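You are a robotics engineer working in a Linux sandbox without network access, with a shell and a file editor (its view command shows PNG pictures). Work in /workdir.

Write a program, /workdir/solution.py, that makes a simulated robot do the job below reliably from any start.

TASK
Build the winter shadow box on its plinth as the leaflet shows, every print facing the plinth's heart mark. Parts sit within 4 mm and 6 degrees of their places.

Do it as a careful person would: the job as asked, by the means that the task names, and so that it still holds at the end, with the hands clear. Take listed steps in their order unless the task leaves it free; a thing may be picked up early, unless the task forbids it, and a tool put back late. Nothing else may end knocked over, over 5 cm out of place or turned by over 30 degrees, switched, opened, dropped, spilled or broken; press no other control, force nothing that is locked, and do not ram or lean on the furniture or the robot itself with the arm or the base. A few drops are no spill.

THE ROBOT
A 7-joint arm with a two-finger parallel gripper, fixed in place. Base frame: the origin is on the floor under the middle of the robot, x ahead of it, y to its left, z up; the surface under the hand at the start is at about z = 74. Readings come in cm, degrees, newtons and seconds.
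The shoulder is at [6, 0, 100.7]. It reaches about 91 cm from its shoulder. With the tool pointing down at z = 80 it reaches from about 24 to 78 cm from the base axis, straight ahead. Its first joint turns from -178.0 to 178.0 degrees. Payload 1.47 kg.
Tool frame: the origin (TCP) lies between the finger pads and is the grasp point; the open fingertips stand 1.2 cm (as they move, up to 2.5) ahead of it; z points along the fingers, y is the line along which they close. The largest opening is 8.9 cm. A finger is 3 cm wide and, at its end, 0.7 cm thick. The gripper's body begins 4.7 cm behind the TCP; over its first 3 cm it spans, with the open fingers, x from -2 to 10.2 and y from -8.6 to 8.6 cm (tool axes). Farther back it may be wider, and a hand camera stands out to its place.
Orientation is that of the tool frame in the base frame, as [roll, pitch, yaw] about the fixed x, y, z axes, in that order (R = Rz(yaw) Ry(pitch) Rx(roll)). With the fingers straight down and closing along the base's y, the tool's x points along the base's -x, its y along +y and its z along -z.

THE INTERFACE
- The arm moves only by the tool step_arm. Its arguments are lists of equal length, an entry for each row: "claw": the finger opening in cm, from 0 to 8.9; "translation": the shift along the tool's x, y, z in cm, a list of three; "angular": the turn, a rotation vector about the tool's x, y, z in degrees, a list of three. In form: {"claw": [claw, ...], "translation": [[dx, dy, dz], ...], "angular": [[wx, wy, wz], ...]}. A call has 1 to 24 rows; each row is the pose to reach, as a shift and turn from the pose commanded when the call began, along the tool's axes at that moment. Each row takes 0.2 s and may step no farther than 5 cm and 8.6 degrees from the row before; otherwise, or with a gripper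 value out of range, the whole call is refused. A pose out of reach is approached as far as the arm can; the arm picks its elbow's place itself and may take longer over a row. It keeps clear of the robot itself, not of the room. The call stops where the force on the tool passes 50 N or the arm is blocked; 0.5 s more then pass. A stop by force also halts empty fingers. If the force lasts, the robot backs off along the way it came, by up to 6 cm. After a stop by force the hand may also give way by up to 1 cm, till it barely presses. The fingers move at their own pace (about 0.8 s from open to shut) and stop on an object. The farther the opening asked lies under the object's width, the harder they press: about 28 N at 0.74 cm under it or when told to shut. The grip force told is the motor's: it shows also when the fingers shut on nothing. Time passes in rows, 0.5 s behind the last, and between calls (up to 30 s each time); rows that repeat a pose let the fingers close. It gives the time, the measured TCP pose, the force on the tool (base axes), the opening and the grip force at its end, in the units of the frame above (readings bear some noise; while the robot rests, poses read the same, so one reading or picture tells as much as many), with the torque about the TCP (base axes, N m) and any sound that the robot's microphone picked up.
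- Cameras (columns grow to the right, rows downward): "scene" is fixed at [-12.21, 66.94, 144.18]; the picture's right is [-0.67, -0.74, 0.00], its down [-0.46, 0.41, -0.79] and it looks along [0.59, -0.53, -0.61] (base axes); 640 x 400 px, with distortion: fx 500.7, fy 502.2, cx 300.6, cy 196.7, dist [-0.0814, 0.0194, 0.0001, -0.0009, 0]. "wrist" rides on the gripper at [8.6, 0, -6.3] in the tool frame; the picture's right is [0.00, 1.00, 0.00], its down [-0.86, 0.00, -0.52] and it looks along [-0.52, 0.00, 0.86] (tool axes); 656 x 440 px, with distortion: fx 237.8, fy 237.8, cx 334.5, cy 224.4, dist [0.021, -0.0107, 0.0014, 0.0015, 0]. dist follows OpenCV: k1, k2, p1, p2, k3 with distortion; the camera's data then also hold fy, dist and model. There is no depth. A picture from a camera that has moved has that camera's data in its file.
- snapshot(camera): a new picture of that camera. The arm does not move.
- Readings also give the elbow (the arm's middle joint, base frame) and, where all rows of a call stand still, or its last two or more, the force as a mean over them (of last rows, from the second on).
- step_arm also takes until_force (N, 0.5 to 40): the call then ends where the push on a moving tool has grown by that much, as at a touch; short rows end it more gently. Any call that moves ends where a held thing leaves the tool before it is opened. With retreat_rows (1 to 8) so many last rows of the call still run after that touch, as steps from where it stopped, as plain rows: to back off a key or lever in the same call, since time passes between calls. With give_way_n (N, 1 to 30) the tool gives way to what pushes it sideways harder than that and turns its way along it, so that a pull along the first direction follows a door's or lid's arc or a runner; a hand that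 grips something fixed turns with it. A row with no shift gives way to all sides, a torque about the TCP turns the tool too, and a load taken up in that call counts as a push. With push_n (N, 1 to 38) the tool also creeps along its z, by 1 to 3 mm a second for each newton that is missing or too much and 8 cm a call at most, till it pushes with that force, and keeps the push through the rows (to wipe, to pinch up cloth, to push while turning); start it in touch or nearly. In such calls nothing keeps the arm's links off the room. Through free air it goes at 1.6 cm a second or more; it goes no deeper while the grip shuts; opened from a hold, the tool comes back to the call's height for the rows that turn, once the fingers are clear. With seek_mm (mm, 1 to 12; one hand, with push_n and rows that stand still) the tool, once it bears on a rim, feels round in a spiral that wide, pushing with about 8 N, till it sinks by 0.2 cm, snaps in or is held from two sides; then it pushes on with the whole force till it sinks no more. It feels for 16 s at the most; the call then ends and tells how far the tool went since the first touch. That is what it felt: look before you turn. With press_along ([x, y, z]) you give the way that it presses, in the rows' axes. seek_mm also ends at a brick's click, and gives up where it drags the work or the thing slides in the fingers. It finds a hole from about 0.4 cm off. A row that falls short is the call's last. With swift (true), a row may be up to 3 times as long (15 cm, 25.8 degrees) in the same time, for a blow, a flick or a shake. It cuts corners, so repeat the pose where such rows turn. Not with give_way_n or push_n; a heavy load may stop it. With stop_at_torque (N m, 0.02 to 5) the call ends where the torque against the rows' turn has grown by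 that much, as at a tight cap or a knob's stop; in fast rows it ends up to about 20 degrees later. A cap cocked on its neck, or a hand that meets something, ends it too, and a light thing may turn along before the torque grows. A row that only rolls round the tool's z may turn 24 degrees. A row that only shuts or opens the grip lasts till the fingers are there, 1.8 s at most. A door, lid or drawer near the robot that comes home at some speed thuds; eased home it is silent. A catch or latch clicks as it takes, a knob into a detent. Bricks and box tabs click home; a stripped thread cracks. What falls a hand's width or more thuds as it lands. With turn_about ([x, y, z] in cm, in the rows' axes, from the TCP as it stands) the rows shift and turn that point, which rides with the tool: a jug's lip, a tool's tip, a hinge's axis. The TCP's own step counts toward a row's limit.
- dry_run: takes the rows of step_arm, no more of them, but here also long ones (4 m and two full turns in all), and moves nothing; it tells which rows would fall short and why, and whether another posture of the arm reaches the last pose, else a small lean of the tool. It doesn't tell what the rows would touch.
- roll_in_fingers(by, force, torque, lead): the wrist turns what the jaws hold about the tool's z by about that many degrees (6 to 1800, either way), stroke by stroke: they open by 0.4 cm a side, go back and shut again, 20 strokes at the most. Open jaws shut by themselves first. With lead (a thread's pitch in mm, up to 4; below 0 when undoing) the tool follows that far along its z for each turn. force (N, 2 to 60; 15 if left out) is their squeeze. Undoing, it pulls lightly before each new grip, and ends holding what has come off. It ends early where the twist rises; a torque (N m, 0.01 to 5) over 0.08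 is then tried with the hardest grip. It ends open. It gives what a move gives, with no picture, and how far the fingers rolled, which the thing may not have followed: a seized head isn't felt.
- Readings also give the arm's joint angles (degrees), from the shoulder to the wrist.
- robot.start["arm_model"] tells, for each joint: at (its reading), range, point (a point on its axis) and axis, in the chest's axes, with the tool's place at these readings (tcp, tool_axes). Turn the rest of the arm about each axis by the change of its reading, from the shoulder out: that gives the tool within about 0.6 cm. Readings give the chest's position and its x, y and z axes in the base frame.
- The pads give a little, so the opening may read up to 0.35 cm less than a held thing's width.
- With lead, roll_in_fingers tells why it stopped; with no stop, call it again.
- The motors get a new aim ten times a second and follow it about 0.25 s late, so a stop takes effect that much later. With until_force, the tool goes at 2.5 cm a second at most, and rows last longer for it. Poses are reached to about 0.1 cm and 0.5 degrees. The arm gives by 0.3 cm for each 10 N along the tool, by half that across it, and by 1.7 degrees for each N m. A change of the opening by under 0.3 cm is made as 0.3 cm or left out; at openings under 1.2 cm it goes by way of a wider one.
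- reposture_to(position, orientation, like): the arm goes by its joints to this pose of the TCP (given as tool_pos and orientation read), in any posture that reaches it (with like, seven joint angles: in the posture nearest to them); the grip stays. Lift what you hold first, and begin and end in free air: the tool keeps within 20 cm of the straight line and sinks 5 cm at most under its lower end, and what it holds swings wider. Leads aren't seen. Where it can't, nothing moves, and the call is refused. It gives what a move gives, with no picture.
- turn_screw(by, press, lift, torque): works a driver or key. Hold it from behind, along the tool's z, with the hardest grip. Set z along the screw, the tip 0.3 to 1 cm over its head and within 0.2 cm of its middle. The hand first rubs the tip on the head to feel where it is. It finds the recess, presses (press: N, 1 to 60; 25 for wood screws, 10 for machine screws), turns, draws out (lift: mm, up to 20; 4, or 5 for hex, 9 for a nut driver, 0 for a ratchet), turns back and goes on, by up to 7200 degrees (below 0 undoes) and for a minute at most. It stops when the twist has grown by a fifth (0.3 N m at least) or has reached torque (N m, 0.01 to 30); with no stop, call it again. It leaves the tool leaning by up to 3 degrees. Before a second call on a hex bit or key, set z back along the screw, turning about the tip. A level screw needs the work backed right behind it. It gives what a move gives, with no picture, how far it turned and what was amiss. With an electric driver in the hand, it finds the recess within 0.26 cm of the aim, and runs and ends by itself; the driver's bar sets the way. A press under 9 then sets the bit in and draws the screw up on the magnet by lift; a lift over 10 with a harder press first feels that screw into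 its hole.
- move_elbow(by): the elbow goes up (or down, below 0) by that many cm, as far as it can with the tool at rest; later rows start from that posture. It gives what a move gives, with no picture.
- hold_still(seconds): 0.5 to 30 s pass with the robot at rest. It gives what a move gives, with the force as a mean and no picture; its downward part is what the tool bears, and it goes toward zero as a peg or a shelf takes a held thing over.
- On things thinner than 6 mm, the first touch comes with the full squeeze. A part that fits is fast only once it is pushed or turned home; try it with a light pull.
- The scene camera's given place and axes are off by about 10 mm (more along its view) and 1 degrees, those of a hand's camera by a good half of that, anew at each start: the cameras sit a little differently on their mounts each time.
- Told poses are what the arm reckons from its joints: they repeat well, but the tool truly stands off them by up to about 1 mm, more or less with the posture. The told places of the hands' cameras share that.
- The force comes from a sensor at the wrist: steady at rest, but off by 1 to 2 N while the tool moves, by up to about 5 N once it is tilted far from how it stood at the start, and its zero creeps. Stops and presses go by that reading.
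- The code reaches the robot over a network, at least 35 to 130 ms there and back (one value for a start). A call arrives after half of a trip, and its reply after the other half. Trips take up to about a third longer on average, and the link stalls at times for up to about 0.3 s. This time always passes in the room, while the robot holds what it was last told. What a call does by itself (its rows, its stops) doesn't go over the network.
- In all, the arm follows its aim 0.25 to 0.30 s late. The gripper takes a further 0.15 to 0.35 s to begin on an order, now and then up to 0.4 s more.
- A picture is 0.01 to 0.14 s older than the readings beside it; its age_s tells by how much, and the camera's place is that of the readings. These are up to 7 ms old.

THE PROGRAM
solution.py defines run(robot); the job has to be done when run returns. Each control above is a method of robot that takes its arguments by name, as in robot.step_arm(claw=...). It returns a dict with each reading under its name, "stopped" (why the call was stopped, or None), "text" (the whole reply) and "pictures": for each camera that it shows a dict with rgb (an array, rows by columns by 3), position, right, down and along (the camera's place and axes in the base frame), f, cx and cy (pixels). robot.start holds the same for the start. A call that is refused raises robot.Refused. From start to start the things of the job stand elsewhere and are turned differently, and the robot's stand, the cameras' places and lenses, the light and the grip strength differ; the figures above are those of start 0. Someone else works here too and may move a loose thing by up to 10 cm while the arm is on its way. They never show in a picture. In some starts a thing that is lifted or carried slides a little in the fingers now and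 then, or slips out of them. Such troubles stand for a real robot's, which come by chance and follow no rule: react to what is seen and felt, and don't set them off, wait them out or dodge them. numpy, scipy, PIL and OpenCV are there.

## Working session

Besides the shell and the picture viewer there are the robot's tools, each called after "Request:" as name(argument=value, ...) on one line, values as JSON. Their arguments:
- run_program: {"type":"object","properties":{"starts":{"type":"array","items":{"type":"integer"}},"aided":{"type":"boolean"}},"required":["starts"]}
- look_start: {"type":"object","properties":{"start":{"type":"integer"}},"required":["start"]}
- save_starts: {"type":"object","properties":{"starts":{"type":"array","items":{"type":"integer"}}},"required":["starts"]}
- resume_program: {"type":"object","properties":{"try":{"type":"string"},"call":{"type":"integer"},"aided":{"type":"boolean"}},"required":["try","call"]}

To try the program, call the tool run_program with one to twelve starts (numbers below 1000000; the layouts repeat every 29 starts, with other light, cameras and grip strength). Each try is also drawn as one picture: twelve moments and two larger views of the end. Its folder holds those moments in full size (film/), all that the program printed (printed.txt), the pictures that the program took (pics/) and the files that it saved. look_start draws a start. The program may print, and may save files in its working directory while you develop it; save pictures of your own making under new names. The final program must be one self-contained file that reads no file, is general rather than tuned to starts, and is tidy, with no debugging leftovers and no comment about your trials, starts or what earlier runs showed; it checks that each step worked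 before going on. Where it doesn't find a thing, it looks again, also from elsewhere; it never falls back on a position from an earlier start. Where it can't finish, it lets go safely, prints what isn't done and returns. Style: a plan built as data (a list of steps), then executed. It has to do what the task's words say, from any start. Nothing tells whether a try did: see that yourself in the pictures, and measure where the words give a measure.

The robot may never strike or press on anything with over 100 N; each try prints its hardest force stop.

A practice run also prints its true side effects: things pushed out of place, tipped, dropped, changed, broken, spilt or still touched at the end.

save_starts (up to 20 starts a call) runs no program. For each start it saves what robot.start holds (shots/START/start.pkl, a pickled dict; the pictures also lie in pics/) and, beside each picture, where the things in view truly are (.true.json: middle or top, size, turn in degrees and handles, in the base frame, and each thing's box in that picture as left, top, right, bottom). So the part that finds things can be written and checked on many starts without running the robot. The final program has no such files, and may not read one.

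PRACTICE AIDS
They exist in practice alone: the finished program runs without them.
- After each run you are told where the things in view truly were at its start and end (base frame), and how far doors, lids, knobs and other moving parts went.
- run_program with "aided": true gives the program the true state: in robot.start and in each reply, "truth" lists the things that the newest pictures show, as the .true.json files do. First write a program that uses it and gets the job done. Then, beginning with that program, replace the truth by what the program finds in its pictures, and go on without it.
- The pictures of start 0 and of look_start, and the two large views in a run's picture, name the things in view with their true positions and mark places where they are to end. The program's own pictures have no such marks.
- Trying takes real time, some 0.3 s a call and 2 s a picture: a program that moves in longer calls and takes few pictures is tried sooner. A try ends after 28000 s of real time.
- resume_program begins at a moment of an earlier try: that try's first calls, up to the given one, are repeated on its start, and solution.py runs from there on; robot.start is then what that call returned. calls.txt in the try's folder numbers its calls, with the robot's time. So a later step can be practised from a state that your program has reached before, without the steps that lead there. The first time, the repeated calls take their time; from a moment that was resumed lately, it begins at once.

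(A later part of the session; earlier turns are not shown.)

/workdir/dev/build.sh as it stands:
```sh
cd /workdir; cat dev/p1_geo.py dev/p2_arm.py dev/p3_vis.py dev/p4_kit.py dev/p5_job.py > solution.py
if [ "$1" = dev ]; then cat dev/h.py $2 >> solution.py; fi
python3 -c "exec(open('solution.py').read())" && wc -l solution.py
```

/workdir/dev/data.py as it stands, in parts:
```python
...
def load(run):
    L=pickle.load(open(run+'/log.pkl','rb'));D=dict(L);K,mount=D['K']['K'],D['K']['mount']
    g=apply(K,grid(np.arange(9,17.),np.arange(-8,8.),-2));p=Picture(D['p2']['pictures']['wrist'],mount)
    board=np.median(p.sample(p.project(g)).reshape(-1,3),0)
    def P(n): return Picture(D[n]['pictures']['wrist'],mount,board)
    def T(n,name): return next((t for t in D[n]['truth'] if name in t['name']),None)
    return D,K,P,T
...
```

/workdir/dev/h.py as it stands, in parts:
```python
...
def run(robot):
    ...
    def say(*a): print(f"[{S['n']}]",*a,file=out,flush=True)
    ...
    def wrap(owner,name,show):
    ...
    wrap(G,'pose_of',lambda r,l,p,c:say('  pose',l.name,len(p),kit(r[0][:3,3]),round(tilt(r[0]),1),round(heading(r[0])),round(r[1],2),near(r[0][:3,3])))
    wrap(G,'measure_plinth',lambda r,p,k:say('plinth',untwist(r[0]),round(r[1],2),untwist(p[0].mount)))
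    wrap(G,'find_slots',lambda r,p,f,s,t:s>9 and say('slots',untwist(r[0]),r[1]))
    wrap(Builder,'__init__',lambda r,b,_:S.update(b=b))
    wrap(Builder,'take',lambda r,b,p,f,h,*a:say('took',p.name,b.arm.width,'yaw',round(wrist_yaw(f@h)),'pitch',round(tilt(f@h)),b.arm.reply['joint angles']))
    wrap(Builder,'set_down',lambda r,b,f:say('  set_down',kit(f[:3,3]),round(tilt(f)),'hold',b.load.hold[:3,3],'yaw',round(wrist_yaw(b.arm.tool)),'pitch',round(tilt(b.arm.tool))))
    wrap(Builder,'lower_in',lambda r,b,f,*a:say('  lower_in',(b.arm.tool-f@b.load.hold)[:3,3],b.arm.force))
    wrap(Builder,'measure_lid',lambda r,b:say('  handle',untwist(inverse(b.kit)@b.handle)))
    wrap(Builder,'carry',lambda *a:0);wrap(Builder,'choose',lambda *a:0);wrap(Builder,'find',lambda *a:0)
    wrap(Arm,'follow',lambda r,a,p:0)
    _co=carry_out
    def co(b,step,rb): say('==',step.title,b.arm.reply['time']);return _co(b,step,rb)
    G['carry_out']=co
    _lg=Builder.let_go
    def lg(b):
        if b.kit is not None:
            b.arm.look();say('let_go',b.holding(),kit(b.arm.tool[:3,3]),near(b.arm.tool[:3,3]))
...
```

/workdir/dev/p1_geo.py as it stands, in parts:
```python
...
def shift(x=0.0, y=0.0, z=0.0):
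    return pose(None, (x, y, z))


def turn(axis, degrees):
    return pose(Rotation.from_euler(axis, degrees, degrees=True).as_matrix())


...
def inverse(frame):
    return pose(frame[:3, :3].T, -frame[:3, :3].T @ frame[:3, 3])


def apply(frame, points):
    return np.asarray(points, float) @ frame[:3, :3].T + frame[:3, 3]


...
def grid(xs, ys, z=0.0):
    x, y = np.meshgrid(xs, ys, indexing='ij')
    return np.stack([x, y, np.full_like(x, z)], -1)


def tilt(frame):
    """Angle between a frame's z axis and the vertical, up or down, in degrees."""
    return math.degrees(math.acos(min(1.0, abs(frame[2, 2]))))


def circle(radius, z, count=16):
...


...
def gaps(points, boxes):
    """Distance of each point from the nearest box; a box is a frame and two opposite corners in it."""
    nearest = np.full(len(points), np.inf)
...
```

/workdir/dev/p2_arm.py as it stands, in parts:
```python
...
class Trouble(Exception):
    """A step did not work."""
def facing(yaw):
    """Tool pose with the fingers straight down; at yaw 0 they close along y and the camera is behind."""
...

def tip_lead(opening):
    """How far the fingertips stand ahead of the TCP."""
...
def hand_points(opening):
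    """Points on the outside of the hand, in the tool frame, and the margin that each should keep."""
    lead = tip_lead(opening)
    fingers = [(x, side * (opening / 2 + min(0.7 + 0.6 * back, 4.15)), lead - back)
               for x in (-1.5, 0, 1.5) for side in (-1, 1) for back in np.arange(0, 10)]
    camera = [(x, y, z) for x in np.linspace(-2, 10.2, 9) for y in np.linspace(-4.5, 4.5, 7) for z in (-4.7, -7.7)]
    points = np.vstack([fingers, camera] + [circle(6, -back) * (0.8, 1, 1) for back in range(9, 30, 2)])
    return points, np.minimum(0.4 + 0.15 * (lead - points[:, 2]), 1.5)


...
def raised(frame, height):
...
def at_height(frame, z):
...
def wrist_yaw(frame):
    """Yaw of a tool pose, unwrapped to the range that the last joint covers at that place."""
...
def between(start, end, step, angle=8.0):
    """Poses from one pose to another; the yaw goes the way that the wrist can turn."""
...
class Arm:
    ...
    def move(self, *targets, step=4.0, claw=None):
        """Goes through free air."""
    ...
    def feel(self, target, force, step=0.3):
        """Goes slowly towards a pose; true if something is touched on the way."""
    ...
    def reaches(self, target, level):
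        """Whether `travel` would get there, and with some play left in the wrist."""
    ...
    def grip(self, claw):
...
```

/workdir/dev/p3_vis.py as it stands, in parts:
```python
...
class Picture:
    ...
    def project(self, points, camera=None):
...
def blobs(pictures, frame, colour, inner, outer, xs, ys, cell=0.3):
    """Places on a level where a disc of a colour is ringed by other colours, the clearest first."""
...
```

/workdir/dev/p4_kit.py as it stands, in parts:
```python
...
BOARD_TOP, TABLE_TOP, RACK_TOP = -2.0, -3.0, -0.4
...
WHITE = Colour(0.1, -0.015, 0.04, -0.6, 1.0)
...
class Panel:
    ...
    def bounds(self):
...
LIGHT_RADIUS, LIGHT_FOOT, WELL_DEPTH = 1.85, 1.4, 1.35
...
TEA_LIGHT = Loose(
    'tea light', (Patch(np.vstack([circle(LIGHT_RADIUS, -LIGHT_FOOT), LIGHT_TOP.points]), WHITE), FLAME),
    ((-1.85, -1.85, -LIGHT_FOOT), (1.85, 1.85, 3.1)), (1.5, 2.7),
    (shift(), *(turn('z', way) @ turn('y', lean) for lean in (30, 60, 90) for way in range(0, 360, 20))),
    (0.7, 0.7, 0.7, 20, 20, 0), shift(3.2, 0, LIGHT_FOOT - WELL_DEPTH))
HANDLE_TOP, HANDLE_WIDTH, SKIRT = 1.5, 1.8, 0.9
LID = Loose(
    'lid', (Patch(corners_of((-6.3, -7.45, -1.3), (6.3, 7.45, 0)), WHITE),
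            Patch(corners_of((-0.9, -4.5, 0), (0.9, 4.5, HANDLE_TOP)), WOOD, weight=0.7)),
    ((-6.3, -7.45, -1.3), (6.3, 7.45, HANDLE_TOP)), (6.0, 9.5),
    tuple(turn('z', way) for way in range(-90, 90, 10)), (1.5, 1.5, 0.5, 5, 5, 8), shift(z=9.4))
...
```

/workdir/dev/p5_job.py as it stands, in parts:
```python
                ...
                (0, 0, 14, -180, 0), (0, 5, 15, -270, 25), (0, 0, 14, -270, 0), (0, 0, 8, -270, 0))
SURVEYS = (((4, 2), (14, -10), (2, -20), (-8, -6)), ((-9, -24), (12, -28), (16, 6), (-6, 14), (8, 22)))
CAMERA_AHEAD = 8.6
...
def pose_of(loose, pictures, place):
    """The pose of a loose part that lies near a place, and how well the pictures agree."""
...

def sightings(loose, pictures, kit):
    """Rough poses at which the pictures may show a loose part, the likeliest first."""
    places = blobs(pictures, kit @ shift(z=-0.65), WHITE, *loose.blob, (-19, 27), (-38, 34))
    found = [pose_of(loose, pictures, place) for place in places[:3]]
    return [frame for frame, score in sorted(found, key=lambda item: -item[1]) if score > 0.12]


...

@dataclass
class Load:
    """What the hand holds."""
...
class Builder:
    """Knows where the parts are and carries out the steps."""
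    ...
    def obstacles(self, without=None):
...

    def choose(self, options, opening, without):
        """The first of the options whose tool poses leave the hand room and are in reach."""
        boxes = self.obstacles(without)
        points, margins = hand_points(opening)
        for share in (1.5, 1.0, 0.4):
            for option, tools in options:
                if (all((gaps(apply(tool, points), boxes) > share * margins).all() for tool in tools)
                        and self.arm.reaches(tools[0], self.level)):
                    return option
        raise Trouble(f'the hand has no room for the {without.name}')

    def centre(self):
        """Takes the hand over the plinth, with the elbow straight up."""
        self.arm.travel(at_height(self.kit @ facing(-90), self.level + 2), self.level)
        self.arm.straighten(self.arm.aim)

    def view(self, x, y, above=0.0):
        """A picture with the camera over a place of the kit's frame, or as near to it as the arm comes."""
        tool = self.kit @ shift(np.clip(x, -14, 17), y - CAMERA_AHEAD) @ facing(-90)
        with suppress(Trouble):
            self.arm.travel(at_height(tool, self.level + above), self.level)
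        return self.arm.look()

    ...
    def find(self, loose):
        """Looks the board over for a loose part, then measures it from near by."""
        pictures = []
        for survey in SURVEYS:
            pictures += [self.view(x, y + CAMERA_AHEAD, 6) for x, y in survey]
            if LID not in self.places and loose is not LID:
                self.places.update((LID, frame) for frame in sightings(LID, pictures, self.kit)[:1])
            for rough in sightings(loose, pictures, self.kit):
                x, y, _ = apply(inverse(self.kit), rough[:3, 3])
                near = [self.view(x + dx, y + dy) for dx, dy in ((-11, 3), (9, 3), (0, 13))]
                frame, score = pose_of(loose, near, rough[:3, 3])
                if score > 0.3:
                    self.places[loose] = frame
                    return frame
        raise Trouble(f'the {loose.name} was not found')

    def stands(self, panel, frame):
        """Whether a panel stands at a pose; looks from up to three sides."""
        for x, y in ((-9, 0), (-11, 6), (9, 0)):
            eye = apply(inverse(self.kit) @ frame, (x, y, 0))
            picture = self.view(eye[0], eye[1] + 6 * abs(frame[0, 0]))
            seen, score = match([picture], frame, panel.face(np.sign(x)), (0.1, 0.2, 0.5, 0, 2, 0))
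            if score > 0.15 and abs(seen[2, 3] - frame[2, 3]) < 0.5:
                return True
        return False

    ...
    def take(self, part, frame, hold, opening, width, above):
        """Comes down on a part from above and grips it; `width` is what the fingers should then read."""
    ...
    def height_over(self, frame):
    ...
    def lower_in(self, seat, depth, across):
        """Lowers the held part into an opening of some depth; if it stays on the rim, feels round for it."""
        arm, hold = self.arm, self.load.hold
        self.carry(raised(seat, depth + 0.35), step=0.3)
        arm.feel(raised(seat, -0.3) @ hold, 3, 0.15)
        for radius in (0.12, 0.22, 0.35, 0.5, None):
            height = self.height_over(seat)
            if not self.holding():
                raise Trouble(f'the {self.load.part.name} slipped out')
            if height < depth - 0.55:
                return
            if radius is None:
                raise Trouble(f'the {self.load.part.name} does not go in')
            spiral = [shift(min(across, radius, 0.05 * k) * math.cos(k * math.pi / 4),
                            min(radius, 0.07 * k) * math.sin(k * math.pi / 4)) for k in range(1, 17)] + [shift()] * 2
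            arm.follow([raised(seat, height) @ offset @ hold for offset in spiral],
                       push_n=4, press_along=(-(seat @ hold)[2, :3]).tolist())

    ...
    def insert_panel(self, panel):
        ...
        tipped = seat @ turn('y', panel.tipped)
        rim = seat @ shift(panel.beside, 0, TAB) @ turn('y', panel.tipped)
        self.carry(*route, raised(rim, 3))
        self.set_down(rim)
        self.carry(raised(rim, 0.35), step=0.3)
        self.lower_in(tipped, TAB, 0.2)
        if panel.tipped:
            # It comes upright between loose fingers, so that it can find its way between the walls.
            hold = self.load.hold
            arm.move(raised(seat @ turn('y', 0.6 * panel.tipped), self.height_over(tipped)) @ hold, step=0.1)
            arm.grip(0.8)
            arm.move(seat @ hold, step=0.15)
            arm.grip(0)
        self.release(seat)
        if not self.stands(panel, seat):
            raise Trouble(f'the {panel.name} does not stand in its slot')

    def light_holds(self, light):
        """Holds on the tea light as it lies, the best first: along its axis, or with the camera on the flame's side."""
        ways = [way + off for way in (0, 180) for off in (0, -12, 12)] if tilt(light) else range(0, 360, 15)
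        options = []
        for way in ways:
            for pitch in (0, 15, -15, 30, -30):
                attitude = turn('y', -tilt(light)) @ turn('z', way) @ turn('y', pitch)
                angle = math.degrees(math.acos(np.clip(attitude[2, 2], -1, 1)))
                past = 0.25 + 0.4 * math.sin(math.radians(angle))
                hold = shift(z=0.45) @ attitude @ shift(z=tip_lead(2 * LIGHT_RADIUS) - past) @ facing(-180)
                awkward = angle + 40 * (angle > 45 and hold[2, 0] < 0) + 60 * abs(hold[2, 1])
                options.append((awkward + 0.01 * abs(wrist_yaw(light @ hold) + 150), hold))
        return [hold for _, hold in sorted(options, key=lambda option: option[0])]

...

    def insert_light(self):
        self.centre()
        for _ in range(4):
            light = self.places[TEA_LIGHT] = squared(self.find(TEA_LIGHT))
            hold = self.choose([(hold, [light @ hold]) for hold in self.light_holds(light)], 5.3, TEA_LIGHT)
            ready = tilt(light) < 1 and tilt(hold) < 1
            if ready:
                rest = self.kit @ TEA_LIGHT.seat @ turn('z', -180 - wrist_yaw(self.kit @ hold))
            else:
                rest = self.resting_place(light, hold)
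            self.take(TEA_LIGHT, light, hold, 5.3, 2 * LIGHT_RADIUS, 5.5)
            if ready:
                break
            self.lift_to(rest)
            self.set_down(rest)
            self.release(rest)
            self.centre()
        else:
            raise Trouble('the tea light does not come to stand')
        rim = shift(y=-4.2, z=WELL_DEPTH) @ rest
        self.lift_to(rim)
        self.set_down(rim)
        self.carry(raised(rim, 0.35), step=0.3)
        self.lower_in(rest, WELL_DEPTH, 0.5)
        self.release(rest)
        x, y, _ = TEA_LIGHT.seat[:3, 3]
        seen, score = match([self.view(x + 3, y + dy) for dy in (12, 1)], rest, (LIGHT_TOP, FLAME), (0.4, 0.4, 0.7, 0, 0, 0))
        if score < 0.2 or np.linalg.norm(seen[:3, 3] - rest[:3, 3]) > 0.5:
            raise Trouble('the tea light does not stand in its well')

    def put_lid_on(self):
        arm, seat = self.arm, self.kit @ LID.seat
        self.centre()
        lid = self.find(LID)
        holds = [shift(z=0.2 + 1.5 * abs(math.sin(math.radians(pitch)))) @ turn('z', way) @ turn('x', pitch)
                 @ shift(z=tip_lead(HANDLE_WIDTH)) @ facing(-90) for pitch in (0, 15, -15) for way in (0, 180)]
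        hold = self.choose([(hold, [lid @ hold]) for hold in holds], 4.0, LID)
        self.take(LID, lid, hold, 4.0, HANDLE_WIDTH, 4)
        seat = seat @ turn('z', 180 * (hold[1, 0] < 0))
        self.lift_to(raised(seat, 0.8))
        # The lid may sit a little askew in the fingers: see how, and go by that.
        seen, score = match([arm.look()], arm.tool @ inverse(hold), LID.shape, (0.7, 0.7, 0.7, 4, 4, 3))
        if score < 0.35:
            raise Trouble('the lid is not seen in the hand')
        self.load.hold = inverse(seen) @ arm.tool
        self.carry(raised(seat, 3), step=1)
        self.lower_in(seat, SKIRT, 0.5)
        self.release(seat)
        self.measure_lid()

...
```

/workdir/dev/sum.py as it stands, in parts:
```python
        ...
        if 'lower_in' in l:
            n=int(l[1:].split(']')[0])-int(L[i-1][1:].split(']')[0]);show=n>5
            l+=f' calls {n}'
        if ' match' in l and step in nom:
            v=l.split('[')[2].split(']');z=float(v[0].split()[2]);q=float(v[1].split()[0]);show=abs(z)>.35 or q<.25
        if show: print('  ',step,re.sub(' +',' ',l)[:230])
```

```bash
cd /workdir; python3 dev/sum.py 016 | cut -c1-200; sed -n '/tea light in its/,$p' runs/016_start49/out.txt | grep -v "pose .* 4 " | head -4| cut -c1-170;  sed -n '/tea light in its/,/night sky in/p' runs/016_start43/out.txt | grep -v "pose .* 4 " | cut -c1-170
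```

```text
## runs/016_start35 6 plinth [46.22 26.99 76.94  0.    0.   -0.12] 0.99 [ 0.2
   right [188] match [ 0.05 -0.1 -0.55 0. 3.01 -0. ] 0.49 | side wall [-0.01 -6.69 3.96] tilt 0 yaw 180.0
   right [190] match [ 0.06 -0.29 -0.38 -0. 2.62 -0. ] 0.35 | side wall [-0.01 -6.69 3.96] tilt 0 yaw 180.0
   heart [252] match [-0.03 -0.1 -0.41 -0. 0.78 -0. ] 0.28 | heart topper [-8.57 23.49 0.86] tilt 0 yaw -90.0
   round [271] match [ 0.04 -0. -0.33 -0. -0.78 0. ] 0.23 | round topper [-8.55 15.49 0.86] tilt 0 yaw -90.0
## runs/016_start38 9 plinth [46.16 27.2  76.98  0.    0.    0.3 ] 0.99 [ 0.2
   fir [50] set_down [-2.7 3.4 0. ] 0 hold [-0. 0. 5.9] yaw -90 pitch 0 slid 1.25
   night [136] match [ 0.26 -0.11 -0.36 -0. -0.14 -0. ] 0.77 | night sky panel [15.64 19.21 3.52] tilt 0 yaw -90.0
   right [190] match [ 0.03 -0.2 -0.53 -0. 2.26 -0. ] 0.53 | side wall [-0.1 -6.9 3.92] tilt 0 yaw 180.0
   right [192] match [ 0.06 -0.3 -0.36 -0. 2.14 -0. ] 0.41 | side wall [-0.1 -6.9 3.92] tilt 0 yaw 180.0
   window [203] set_down [-6.4 -0. -0. ] 5 hold [ 0.03 -0.34 9.59] yaw -89 pitch 9 slid 0.36
   heart [255] match [ 0.04 -0.05 -0.08 0. 0.83 0. ] 0.21 | heart topper [-8.34 23.34 0.82] tilt 0 yaw -90.0
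   round [274] match [ 0.06 -0.06 0. -0. -0.64 -0. ] 0.18 | round topper [-8.38 15.34 0.82] tilt 0 yaw -90.0
## runs/016_start40 11 plinth [46.2  31.98 76.92  0.    0.    0.09] 1.0 [ 0.56
   village [69] set_down [-0.7 -0. -0. ] 0 hold [-0. -0.3 6.1] yaw -90 pitch 0 slid 1.35
   night [138] match [ 0.26 -0.05 -0.37 -0. -0.36 -0. ] 0.73 | night sky panel [15.53 19.49 3.58] tilt 0 yaw -90.0
   right [191] match [ 0.03 -0.12 -0.5 -0. 2.57 0. ] 0.54 | side wall [ 0.09 -6.68 3.99] tilt 0 yaw -180.0
   right [193] match [ 0.1 -0.29 -0.4 -0. 2.24 0. ] 0.47 | side wall [ 0.09 -6.68 3.99] tilt 0 yaw -180.0
   window [204] set_down [-6.4 -0. -0. ] 5 hold [ 0.24 -0.68 11.94] yaw -89 pitch 17 slid 2.78
   window [210] lower_in [ 0.01 -0. 0.36] [-0.2 -2.3 2.8] calls 6
   heart [273] match [ 0. -0.07 -0.19 0. 0.9 0. ] 0.22 | heart topper [-8.47 23.53 0.88] tilt 0 yaw -90.0
   round [293] match [ 0.06 -0.06 -0.01 -0. -0.56 -0. ] 0.16 | round topper [-8.48 15.53 0.88] tilt 0 yaw -90.0
## runs/016_start43 14 plinth [46.11 17.06 76.95  0.    0.    0.26] 1.0 [ 0.42
   tea [126] STOP step_arm stopped in row 6: the held thing left the tool; the commanded pose is now the measured one [-12. 8.36 15.92] [0.6, 0.9, 0.5] 2.79
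   tea [126] TEXT ['heard: thud']
   tea [126] TROUBLE carry the arm stopped: stopped in row 6: the held thing left the tool; the commanded pose is now the measured one
   tea [127] let_go False [-12. 8.36 15.92] | battery tea light [-10.77 9.19 0.35] tilt 0 yaw -150.0
   tea [181] STOP step_arm stopped in row 7: the held thing left the tool; the commanded pose is now the measured one [-11.6 5.83 15.96] [0.6, 0.2, 0.5] 2.64
   tea [181] TEXT ['heard: thud']
   tea [181] TROUBLE carry the arm stopped: stopped in row 7: the held thing left the tool; the commanded pose is now the measured one
   tea [182] let_go False [-11.6 5.83 15.96] | battery tea light [-10.78 8.79 0.35] tilt 0 yaw -164.0
   night [252] match [ 0.22 -0.09 -0.36 0. 0.08 0. ] 0.79 | night sky panel [15.67 19.37 3.55] tilt 0 yaw -90.0
   right [298] set_down [ 0. -7.55 0. ] 0 hold [-0. -0. 10.36] yaw -180 pitch 0 slid 0.71
   round [387] match [ 0.06 -0.08 -0.04 -0. -0.79 0. ] 0.2 | round topper [-8.34 15.48 0.85] tilt 0 yaw -90.0
## runs/016_start47 18 plinth [36.19 22.08 76.94  0.01 -0.    0.26] 0.99 [-0.3
## runs/016_start49 20 plinth [41.1  27.04 77.01  0.    0.   -0.07] 1.0 [-0.35
   tea [111] TROUBLE choose the hand has no room for the tea light
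   tea [112] let_go False [16.99 -5.34 15.97] | battery tea light [19.61 -9.81 -0.21] tilt 27 yaw -53.0
   tea [130] TROUBLE choose the hand has no room for the tea light
   tea [131] let_go False [17.02 -5.31 16.03] | battery tea light [19.61 -9.81 -0.21] tilt 27 yaw -53.0
   tea [149] TROUBLE choose the hand has no room for the tea light
   tea [150] let_go False [16.98 -5.34 16. ] | battery tea light [19.61 -9.81 -0.21] tilt 27 yaw -53.0
   tea [168] TROUBLE choose the hand has no room for the tea light
   tea [169] let_go False [16.99 -5.36 15.98] | battery tea light [19.61 -9.81 -0.21] tilt 27 yaw -53.0
   tea [187] TROUBLE choose the hand has no room for the tea light
   tea [188] let_go False [17.05 -5.33 16. ] | battery tea light [19.61 -9.81 -0.21] tilt 27 yaw -53.0
   tea [206] TROUBLE choose the hand has no room for the tea light
   tea [207] let_go False [17. -5.36 15.98] | battery tea light [19.61 -9.81 -0.21] tilt 27 yaw -53.0
## runs/016_start51 22 plinth [36.17 16.99 76.97  0.    0.    0.17] 0.99 [-0.4
   right [223] match [ 0.05 -0.17 -0.37 -0. 2.41 -0. ] 0.5 | side wall [ 0.01 -6.79 3.93] tilt 0 yaw -180.0
## runs/016_start55 26 plinth [51.33 22.02 76.99  0.   -0.    0.03] 1.0 [ 0.73
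   heart [300] match [ 0.01 -0.05 -0.36 -0. 1.24 -0. ] 0.34 | heart topper [-8.62 23.49 0.81] tilt 0 yaw -90.0
[95] == set the tea light in its well 171.7
[111]   pose tea light 3 [19.18 -9.78 -1.03] 24.2 0 0.65 | battery tea light [19.61 -9.81 -0.21] tilt 27 yaw -53.0
[111] TROUBLE choose the hand has no room for the tea light
[112] let_go False [16.99 -5.34 15.97] | battery tea light [19.61 -9.81 -0.21] tilt 27 yaw -53.0
[96] == set the tea light in its well 168.9
[112]   pose tea light 3 [  2.52 -26.33  -1.54] 59.5 -160 0.17 | shadow box lid [ -4.73 -26.34  -0.55] tilt 6 yaw -140.0
[118]   pose tea light 3 [-11.11   9.09  -0.54] 1.7 0 0.54 | battery tea light [-10.97   9.09   0.35] tilt 0 yaw -162.0
[122]   match [0.05 0.02 0.   0.   0.   0.  ] 0.61 | battery tea light [-10.97   9.09   0.35] tilt 0 yaw -162.0
[125] took tea light 3.72 yaw -165 pitch 30 [-30.6, -20.1, 82.8, 166.3, -6.2, -7.2, 47.4]
[126] STOP step_arm stopped in row 6: the held thing left the tool; the commanded pose is now the measured one [-12.     8.36  15.92] [0.6, 0.9, 0.5] 2.79
[126] TEXT ['heard: thud']
[126] TROUBLE carry the arm stopped: stopped in row 6: the held thing left the tool; the commanded pose is now the measured one
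[127] let_go False [-12.     8.36  15.92] | battery tea light [-10.77   9.19   0.35] tilt 0 yaw -150.0
[145]   pose tea light 3 [  2.52 -26.    -1.15] 89.5 40 0.2 | shadow box lid [ -4.73 -26.34  -0.55] tilt 6 yaw -140.0
[151]   pose tea light 3 [ -4.7  -30.77  -0.05] 40.6 -61 0.15 | shadow box lid [ -4.73 -26.34  -0.55] tilt 6 yaw -140.0
[157]   pose tea light 3 [-10.84 -27.98  -1.69] 81.8 107 0.17 | shadow box lid [ -4.73 -26.34  -0.55] tilt 6 yaw -140.0
[167]   pose tea light 9 [-10.84   9.13  -0.52] 2.9 0 0.22 | battery tea light [-10.77   9.19   0.35] tilt 0 yaw -150.0
[167]   pose tea light 9 [ -5.55 -32.18  -1.18] 49.0 -22 0.11 | shadow box lid [ -4.73 -26.34  -0.55] tilt 6 yaw -140.0
[167]   pose tea light 9 [  2.49 -25.94  -0.86] 46.7 -40 0.12 | shadow box lid [ -4.73 -26.34  -0.55] tilt 6 yaw -140.0
[173]   pose tea light 3 [-10.83   9.18  -0.5 ] 1.7 0 0.54 | battery tea light [-10.77   9.19   0.35] tilt 0 yaw -150.0
[177]   match [0.04 0.03 0.   0.   0.   0.  ] 0.62 | battery tea light [-10.77   9.19   0.35] tilt 0 yaw -150.0
[180] took tea light 3.72 yaw -165 pitch 30 [-3.5, -4.4, 42.2, 155.6, -88.6, 9.2, 110.9]
[181] STOP step_arm stopped in row 7: the held thing left the tool; the commanded pose is now the measured one [-11.6    5.83  15.96] [0.6, 0.2, 0.5] 2.64
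[181] TEXT ['heard: thud']
[181] TROUBLE carry the arm stopped: stopped in row 7: the held thing left the tool; the commanded pose is now the measured one
[182] let_go False [-11.6    5.83  15.96] | battery tea light [-10.78   8.79   0.35] tilt 0 yaw -164.0
[200]   pose tea light 3 [-10.89   8.79  -0.58] 1.9 0 0.53 | battery tea light [-10.78   8.79   0.35] tilt 0 yaw -164.0
[204]   match [0.05 0.02 0.   0.   0.   0.  ] 0.61 | battery tea light [-10.78   8.79   0.35] tilt 0 yaw -164.0
[207] took tea light 3.72 yaw -165 pitch 30 [-30.8, -19.3, 85.3, 166.7, 5.1, -7.7, 37.9]
[210]   set_down [ -9.5 -12.5  -0.6] 0 hold [-0.93 -0.25  3.95] yaw -165 pitch 30
[229]   pose tea light 3 [ -9.47 -12.48  -0.55] 2.0 0 0.54 | battery tea light [ -9.37 -12.52   0.35] tilt 0 yaw -164.0
[232]   match [0.08 0.04 0.   0.   0.   0.  ] 0.69 | battery tea light [ -9.37 -12.52   0.35] tilt 0 yaw -164.0
[235] took tea light 3.72 yaw -90 pitch 0 [22.9, -13.8, -15.8, 160.3, -6.6, 33.1, -77.0]
[238]   set_down [ 3.18 -4.2   1.4 ] 0 hold [-0.   -0.    2.68] yaw -180 pitch 0
[241]   lower_in [-0.06  0.   -0.05] [0.4 0.1 0.1]
[248]   match [-0.08 -0.04  0.04  0.    0.    0.  ] 0.59 | battery tea light [3.19 0.02 0.95] tilt 0 yaw 106.0
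[248] == set the night sky in its slot 398.6
```

```bash
cd /workdir; ls runs/016_start43/film; python3 - <<'E'
import cv2,numpy as np
ims=[cv2.imread(f'runs/016_start43/film/{f}') for f in sorted(__import__('os').listdir('runs/016_start43/film'))]
print([i.shape for i in ims][:3])
ims=[cv2.resize(i,(640,400)) for i in ims[3:9]]
cv2.imwrite('v/a.png',np.vstack([np.hstack(ims[:3]),np.hstack(ims[3:])]))
E
```

```text
00_0s.png
01_28s.png
02_68s.png
03_91s.png
04_119s.png
05_156s.png
06_220s.png
07_278s.png
08_346s.png
09_430s.png
10_593s.png
11_673s.png
[(400, 640, 3), (400, 640, 3), (400, 640, 3)]
```

View /workdir/v/a.png

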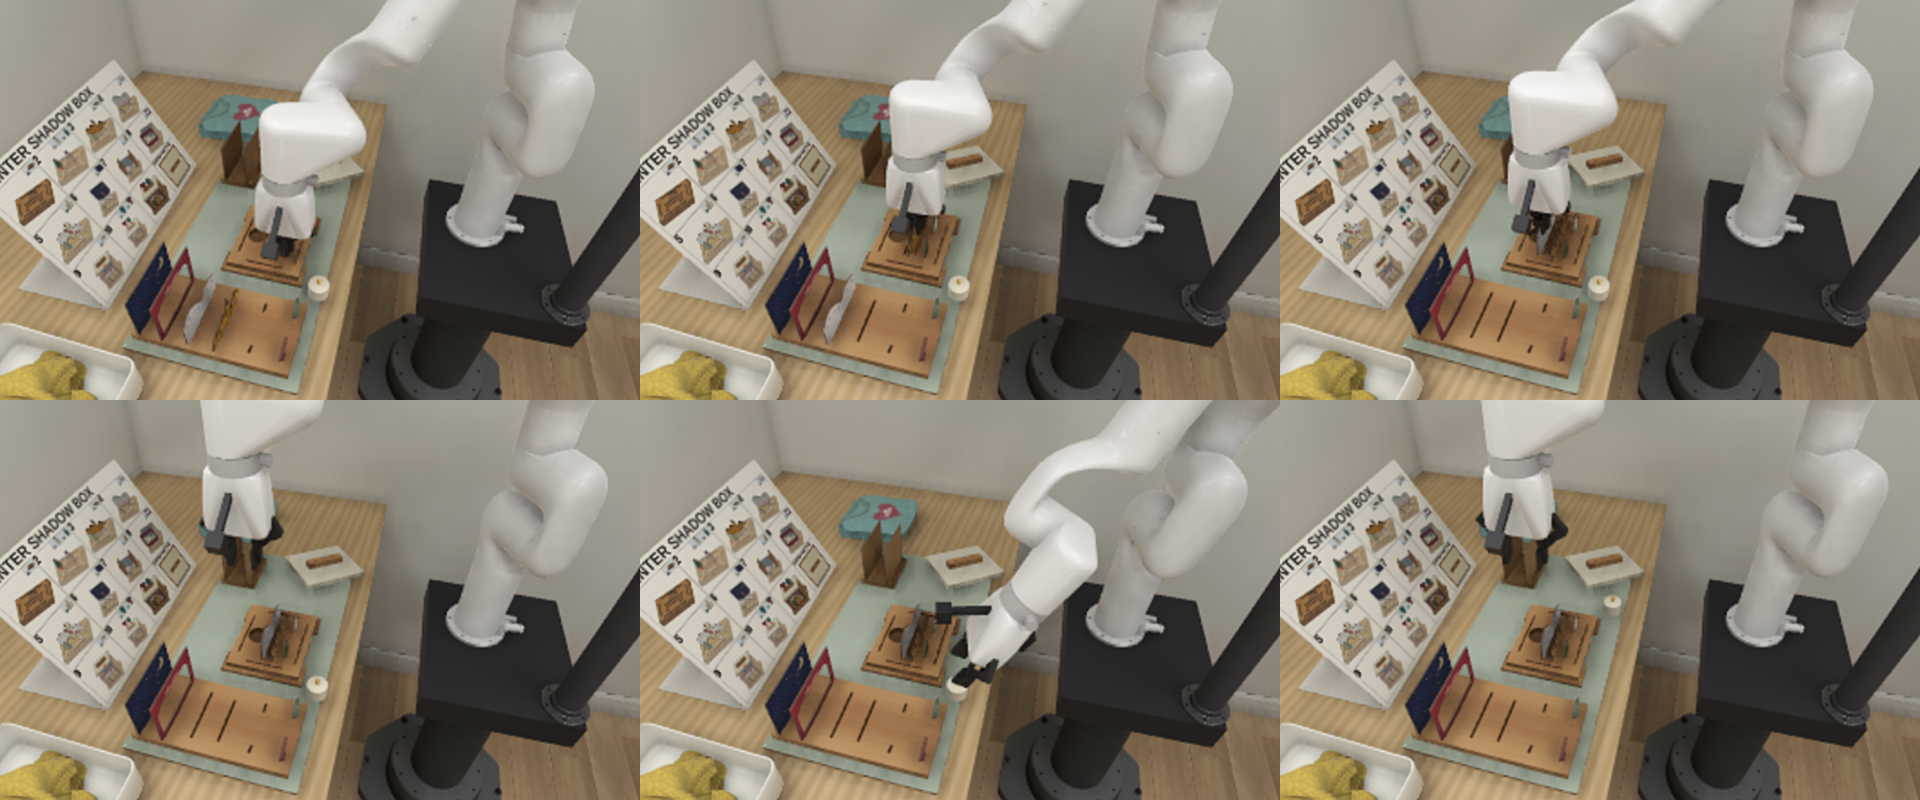

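```bash
cd /workdir; python3 - <<'E'
def sub(s,a,b):
    assert a in s,a
    return s.replace(a,b)
s=open('dev/p2_arm.py').read()
s=sub(s,'''    camera = [(x, y, z) for x in np.linspace(-2, 10.2, 9) for y in np.linspace(-4.5, 4.5, 7) for z in (-4.7, -7.7)]
    points = np.vstack([fingers, camera] + [circle(6, -back) * (0.8, 1, 1) for back in range(9, 30, 2)])
''','''    camera = [(x, y, z) for x in np.linspace(-2, 10.2, 9) for y in (-2, 0, 2) for z in (-4.7, -8)]
    body = [circle(5.5, -back) * (0.65 if back < 17 else 1, 1, 1) for back in range(8, 30, 2)]
    points = np.vstack([fingers, camera, *body])
''')
open('dev/p2_arm.py','w').write(s)
s=open('dev/p5_job.py').read()
a=s.index("    def choose(");b=s.index("    def centre(")
s=s[:a]+'''    def room(self, tools, opening, part):
        """How much of its margins the hand keeps at the worst of some poses, when it is after a part."""
        points, margins = hand_points(opening)
        boxes = self.obstacles(part)
        return min((gaps(apply(tool, points), boxes) / margins).min() for tool in tools)

    def choose(self, options, opening, part):
        """Of options (how awkward, the choice, its tool poses) the easiest that has room and is in reach."""
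        rooms = [self.room(tools, opening, part) for _, _, tools in options]
        costs = [awkward + 40 * max(0, 1.3 - room) for (awkward, _, _), room in zip(options, rooms)]
        for index in np.argsort(costs):
            _, choice, tools = options[index]
            if rooms[index] > 0.4 and self.arm.reaches(tools[0], self.level):
                return choice
        raise Trouble(f'the hand has no room for the {part.name}')

'''+s[b:]
s=sub(s,'''        tool = self.kit @ shift(np.clip(x, -14, 17), y - CAMERA_AHEAD) @ facing(-90)
''','''        tool = self.kit @ shift(min(x, 17), y - CAMERA_AHEAD) @ facing(-90)
        tool[:2, 3] *= max(1, 27 / np.linalg.norm(tool[:2, 3]))
''')
s=sub(s,"SURVEYS = (((4, 2), (14, -10), (2, -20), (-8, -6)), ((-9, -24), (12, -28), (16, 6), (-6, 14), (8, 22)))",
"SURVEYS = (((-8, 18), (12, 14), (14, -2), (2, -12), (-8, 2)), ((-9, -16), (12, -20), (17, 6), (8, 30), (-6, 32)))")
s=sub(s,"self.view(x, y + CAMERA_AHEAD, 6) for x, y in survey","self.view(x, y, 6) for x, y in survey")
s=sub(s,'''def sightings(loose, pictures, kit):
    """Rough poses at which the pictures may show a loose part, the likeliest first."""
    places = blobs(pictures, kit @ shift(z=-0.65), WHITE, *loose.blob, (-19, 27), (-38, 34))
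    found = [pose_of(loose, pictures, place) for place in places[:3]]
    return [frame for frame, score in sorted(found, key=lambda item: -item[1]) if score > 0.12]
''','''def sightings(loose, pictures, kit, taken):
    """Rough poses at which the pictures may show a loose part, the likeliest first; none within the boxes `taken`."""
    places = blobs(pictures, kit @ shift(z=-0.65), WHITE, *loose.blob, (-19, 27), (-38, 34))
    found = []
    for place in places[gaps(places, taken) > 0.5][:4]:
        aside = [np.linalg.norm(picture.project(place) - picture.middle) for picture in pictures]
        found.append(pose_of(loose, [pictures[index] for index in np.argsort(aside)[:3]], place))
        if found[-1][1] > 0.3:
            break
    return [frame for frame, score in sorted(found, key=lambda item: -item[1]) if score > 0.15]
''')
s=sub(s,'''            if LID not in self.places and loose is not LID:
                self.places.update((LID, frame) for frame in sightings(LID, pictures, self.kit)[:1])
            for rough in sightings(loose, pictures, self.kit):
''','''            if loose is not LID:
                self.places.update((LID, frame) for frame in sightings(LID, pictures, self.kit, [])[:1])
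            taken = [(frame, *part.bounds) for part, frame in self.places.items() if part is not loose]
            for rough in sightings(loose, pictures, self.kit, taken):
''')
s=sub(s,"if score > 0.15 and abs(seen[2, 3] - frame[2, 3]) < 0.5:","if score > 0.15 and seen[2, 3] - frame[2, 3] < 0.45:")
s=sub(s,"(0.1, 0.2, 0.5, 0, 2, 0)","(0.1, 0.2, 0.5, 0, 1.5, 0)")
a=s.index("    def light_holds(");b=s.index("    def insert_light(")
s=s[:a]+'''    def light_hold(self, light):
        """A hold on the tea light as it lies: along its axis if possible, else with the camera on the flame's side."""
        options = []
        for way in range(0, 360, 12):
            for pitch in (0, 15, -15, 30, -30):
                attitude = turn('y', -tilt(light)) @ turn('z', way) @ turn('y', pitch)
                angle = math.degrees(math.acos(np.clip(attitude[2, 2], -1, 1)))
                past = max(0.65, 1.05 - angle / 40)
                hold = shift(z=0.45) @ attitude @ shift(z=tip_lead(2 * LIGHT_RADIUS) - past) @ facing(-180)
                askew = math.degrees(math.asin(min(1, abs(hold[2, 1]))))
                awkward = angle + 2 * askew + 0.6 * abs(pitch) + 40 * (angle > 45 and hold[2, 0] < 0)
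                if askew < 26:
                    options.append((awkward + 0.01 * abs(wrist_yaw(light @ hold) + 150), hold, [light @ hold]))
        return self.choose(options, LIGHT_OPENING, TEA_LIGHT)

    def resting_place(self, light, hold):
        """A free place on the board to set the tea light down, so nearly upright that it comes to stand."""
        spots = apply(self.kit, grid(np.arange(-9.5, 14, 2.5), np.arange(-25, 11, 2.5), BOARD_TOP + 1.5)).reshape(-1, 3)
        spots = spots[gaps(spots, self.obstacles(TEA_LIGHT)[2:]) > 3.2]
        options = []
        for lean in {min(lean, tilt(light)) for lean in (0, 15, 28, 90)}:
            height = LIGHT_FOOT * math.cos(math.radians(lean)) + LIGHT_RADIUS * math.sin(math.radians(lean))
            for spot in spots:
                for way in range(0, 360, 30):
                    rest = shift(*spot) @ shift(z=height - 1.5) @ turn('z', way) @ turn('y', lean)
                    tools = [rest @ hold]
                    if lean > 45:
                        # If it can't be stood up from this hold, it is laid where the best hold can be had.
                        tools.append(rest @ turn('y', -60) @ shift(z=2) @ facing(-180))
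                    awkward = math.hypot(tilt(tools[0]), 2 * lean) + 0.2 * np.linalg.norm(spot - light[:3, 3])
                    options.append((awkward, rest, tools))
        return self.choose(options, LIGHT_OPENING, TEA_LIGHT)

    def lift_to(self, frame):
        """Carries the held part to above a pose, no higher than is needed to pass over things."""
        part, hold = self.load.part, self.load.hold
        ends, radius = (self.arm.aim, frame @ hold), np.linalg.norm(part.bounds[0])
        for height in np.r_[np.arange(max(ends[0][2, 3], ends[1][2, 3] + 3), self.level, 1.5), self.level]:
            over = [at_height(tool, height) for tool in ends]
            tools = between(*over, 1.5)
            middles = np.array([(tool @ inverse(hold))[:3, 3] for tool in tools])
            if self.room(tools, self.arm.width, part) > 1.3 and gaps(middles, self.obstacles(part)).min() > radius + 1:
                break
        self.carry(*(tool @ inverse(hold) for tool in over), raised(frame, 3))

'''+s[b:]
s=sub(s,'''            hold = self.choose([(hold, [light @ hold]) for hold in self.light_holds(light)], 5.3, TEA_LIGHT)
''','''            hold = self.light_hold(light)
''').replace("hold, 5.3, 2 * LIGHT_RADIUS","hold, LIGHT_OPENING, 2 * LIGHT_RADIUS")
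s=sub(s,'''        holds = [shift(z=0.2 + 1.5 * abs(math.sin(math.radians(pitch)))) @ turn('z', way) @ turn('x', pitch)
                 @ shift(z=tip_lead(HANDLE_WIDTH)) @ facing(-90) for pitch in (0, 15, -15) for way in (0, 180)]
        hold = self.choose([(hold, [lid @ hold]) for hold in holds], 4.0, LID)
        self.take(LID, lid, hold, 4.0, HANDLE_WIDTH, 4)
''','''        holds = [shift(z=0.15 + abs(pitch) / 40) @ turn('z', way) @ turn('x', pitch)
                 @ shift(z=tip_lead(HANDLE_WIDTH)) @ facing(-90) for pitch in (0, 15, -15) for way in (0, 180)]
        options = [(tilt(hold) + 0.01 * abs(wrist_yaw(lid @ hold) + 130), hold, [lid @ hold]) for hold in holds]
        hold = self.choose(options, LID_OPENING, LID)
        self.take(LID, lid, hold, LID_OPENING, HANDLE_WIDTH, 4)
''')
s=sub(s,'''@dataclass
class Load:''','''LIGHT_OPENING, LID_OPENING = 5.3, 4.0


@dataclass
class Load:''')
s=sub(s,'''            hold = self.load.hold
            arm.move(raised(seat @ turn('y', 0.6 * panel.tipped), self.height_over(tipped)) @ hold, step=0.1)
            arm.grip(0.8)
            arm.move(seat @ hold, step=0.15)
            arm.grip(0)
''','''            self.carry(raised(seat @ turn('y', 0.6 * panel.tipped), self.height_over(tipped)), step=0.1)
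            arm.grip(0.8)
            arm.move(seat @ self.load.hold, step=0.15)
            arm.grip(0)
''')
s=sub(s,"arm.feel(raised(seat, -0.3) @ hold, 3, 0.15)","arm.feel(raised(seat, -0.3) @ hold, 3, 0.15)")
open('dev/p5_job.py','w').write(s)
s=open('dev/h.py').read()
s=sub(s,"wrap(Builder,'carry',lambda *a:0);","""def inhand(b,tag):
        r=robot.snapshot(camera='wrist');S['n']+=1;T=r.get('truth')
        if not T or not b.load: return
        key=b.load.part.name.split()[-1];c=[t for t in T if key in t['name'] and 'centre' in t]
        if not c: return
        t=min(c,key=lambda t:np.linalg.norm(np.array(t['centre'])-b.arm.tool[:3,3]));p=apply(inverse(b.arm.tool),t['centre']);l=b.load
        if hasattr(l,'p') and np.linalg.norm(p-l.p)>.25: say('SLIDE',tag,len(l.way),p-l.p,'tilt',t['tilt'],'dt',round(l.t-l.t0,1),round(r['time']-l.t0,1),b.arm.width)
        if not hasattr(l,'p'): l.t0=r['time']
        l.p,l.t=p,r['time']
    _carry=Builder.carry
    def carry(b,*f,**k):
        if WATCH and len(b.load.way)==1: inhand(b,'')
        _carry(b,*f,**k)
        if WATCH and k.get('step',3)>.5: inhand(b,'carry')
    Builder.carry=carry;WATCH=bool(robot.start.get('truth'))
    wrap(Builder,'carry',lambda *a:0);""")
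open('dev/h.py','w').write(s)
s=open('dev/sum.py').read()
s=sub(s,"'TEXT',","'TEXT','SLIDE',").replace("show=abs(z)>.35 or q<.25","show=z>.25 or z<-.6 or q<.25").replace("show=n>5","show=n>6")
open('dev/sum.py','w').write(s)
E
bash dev/build.sh dev
```

```text
1131 solution.py
```

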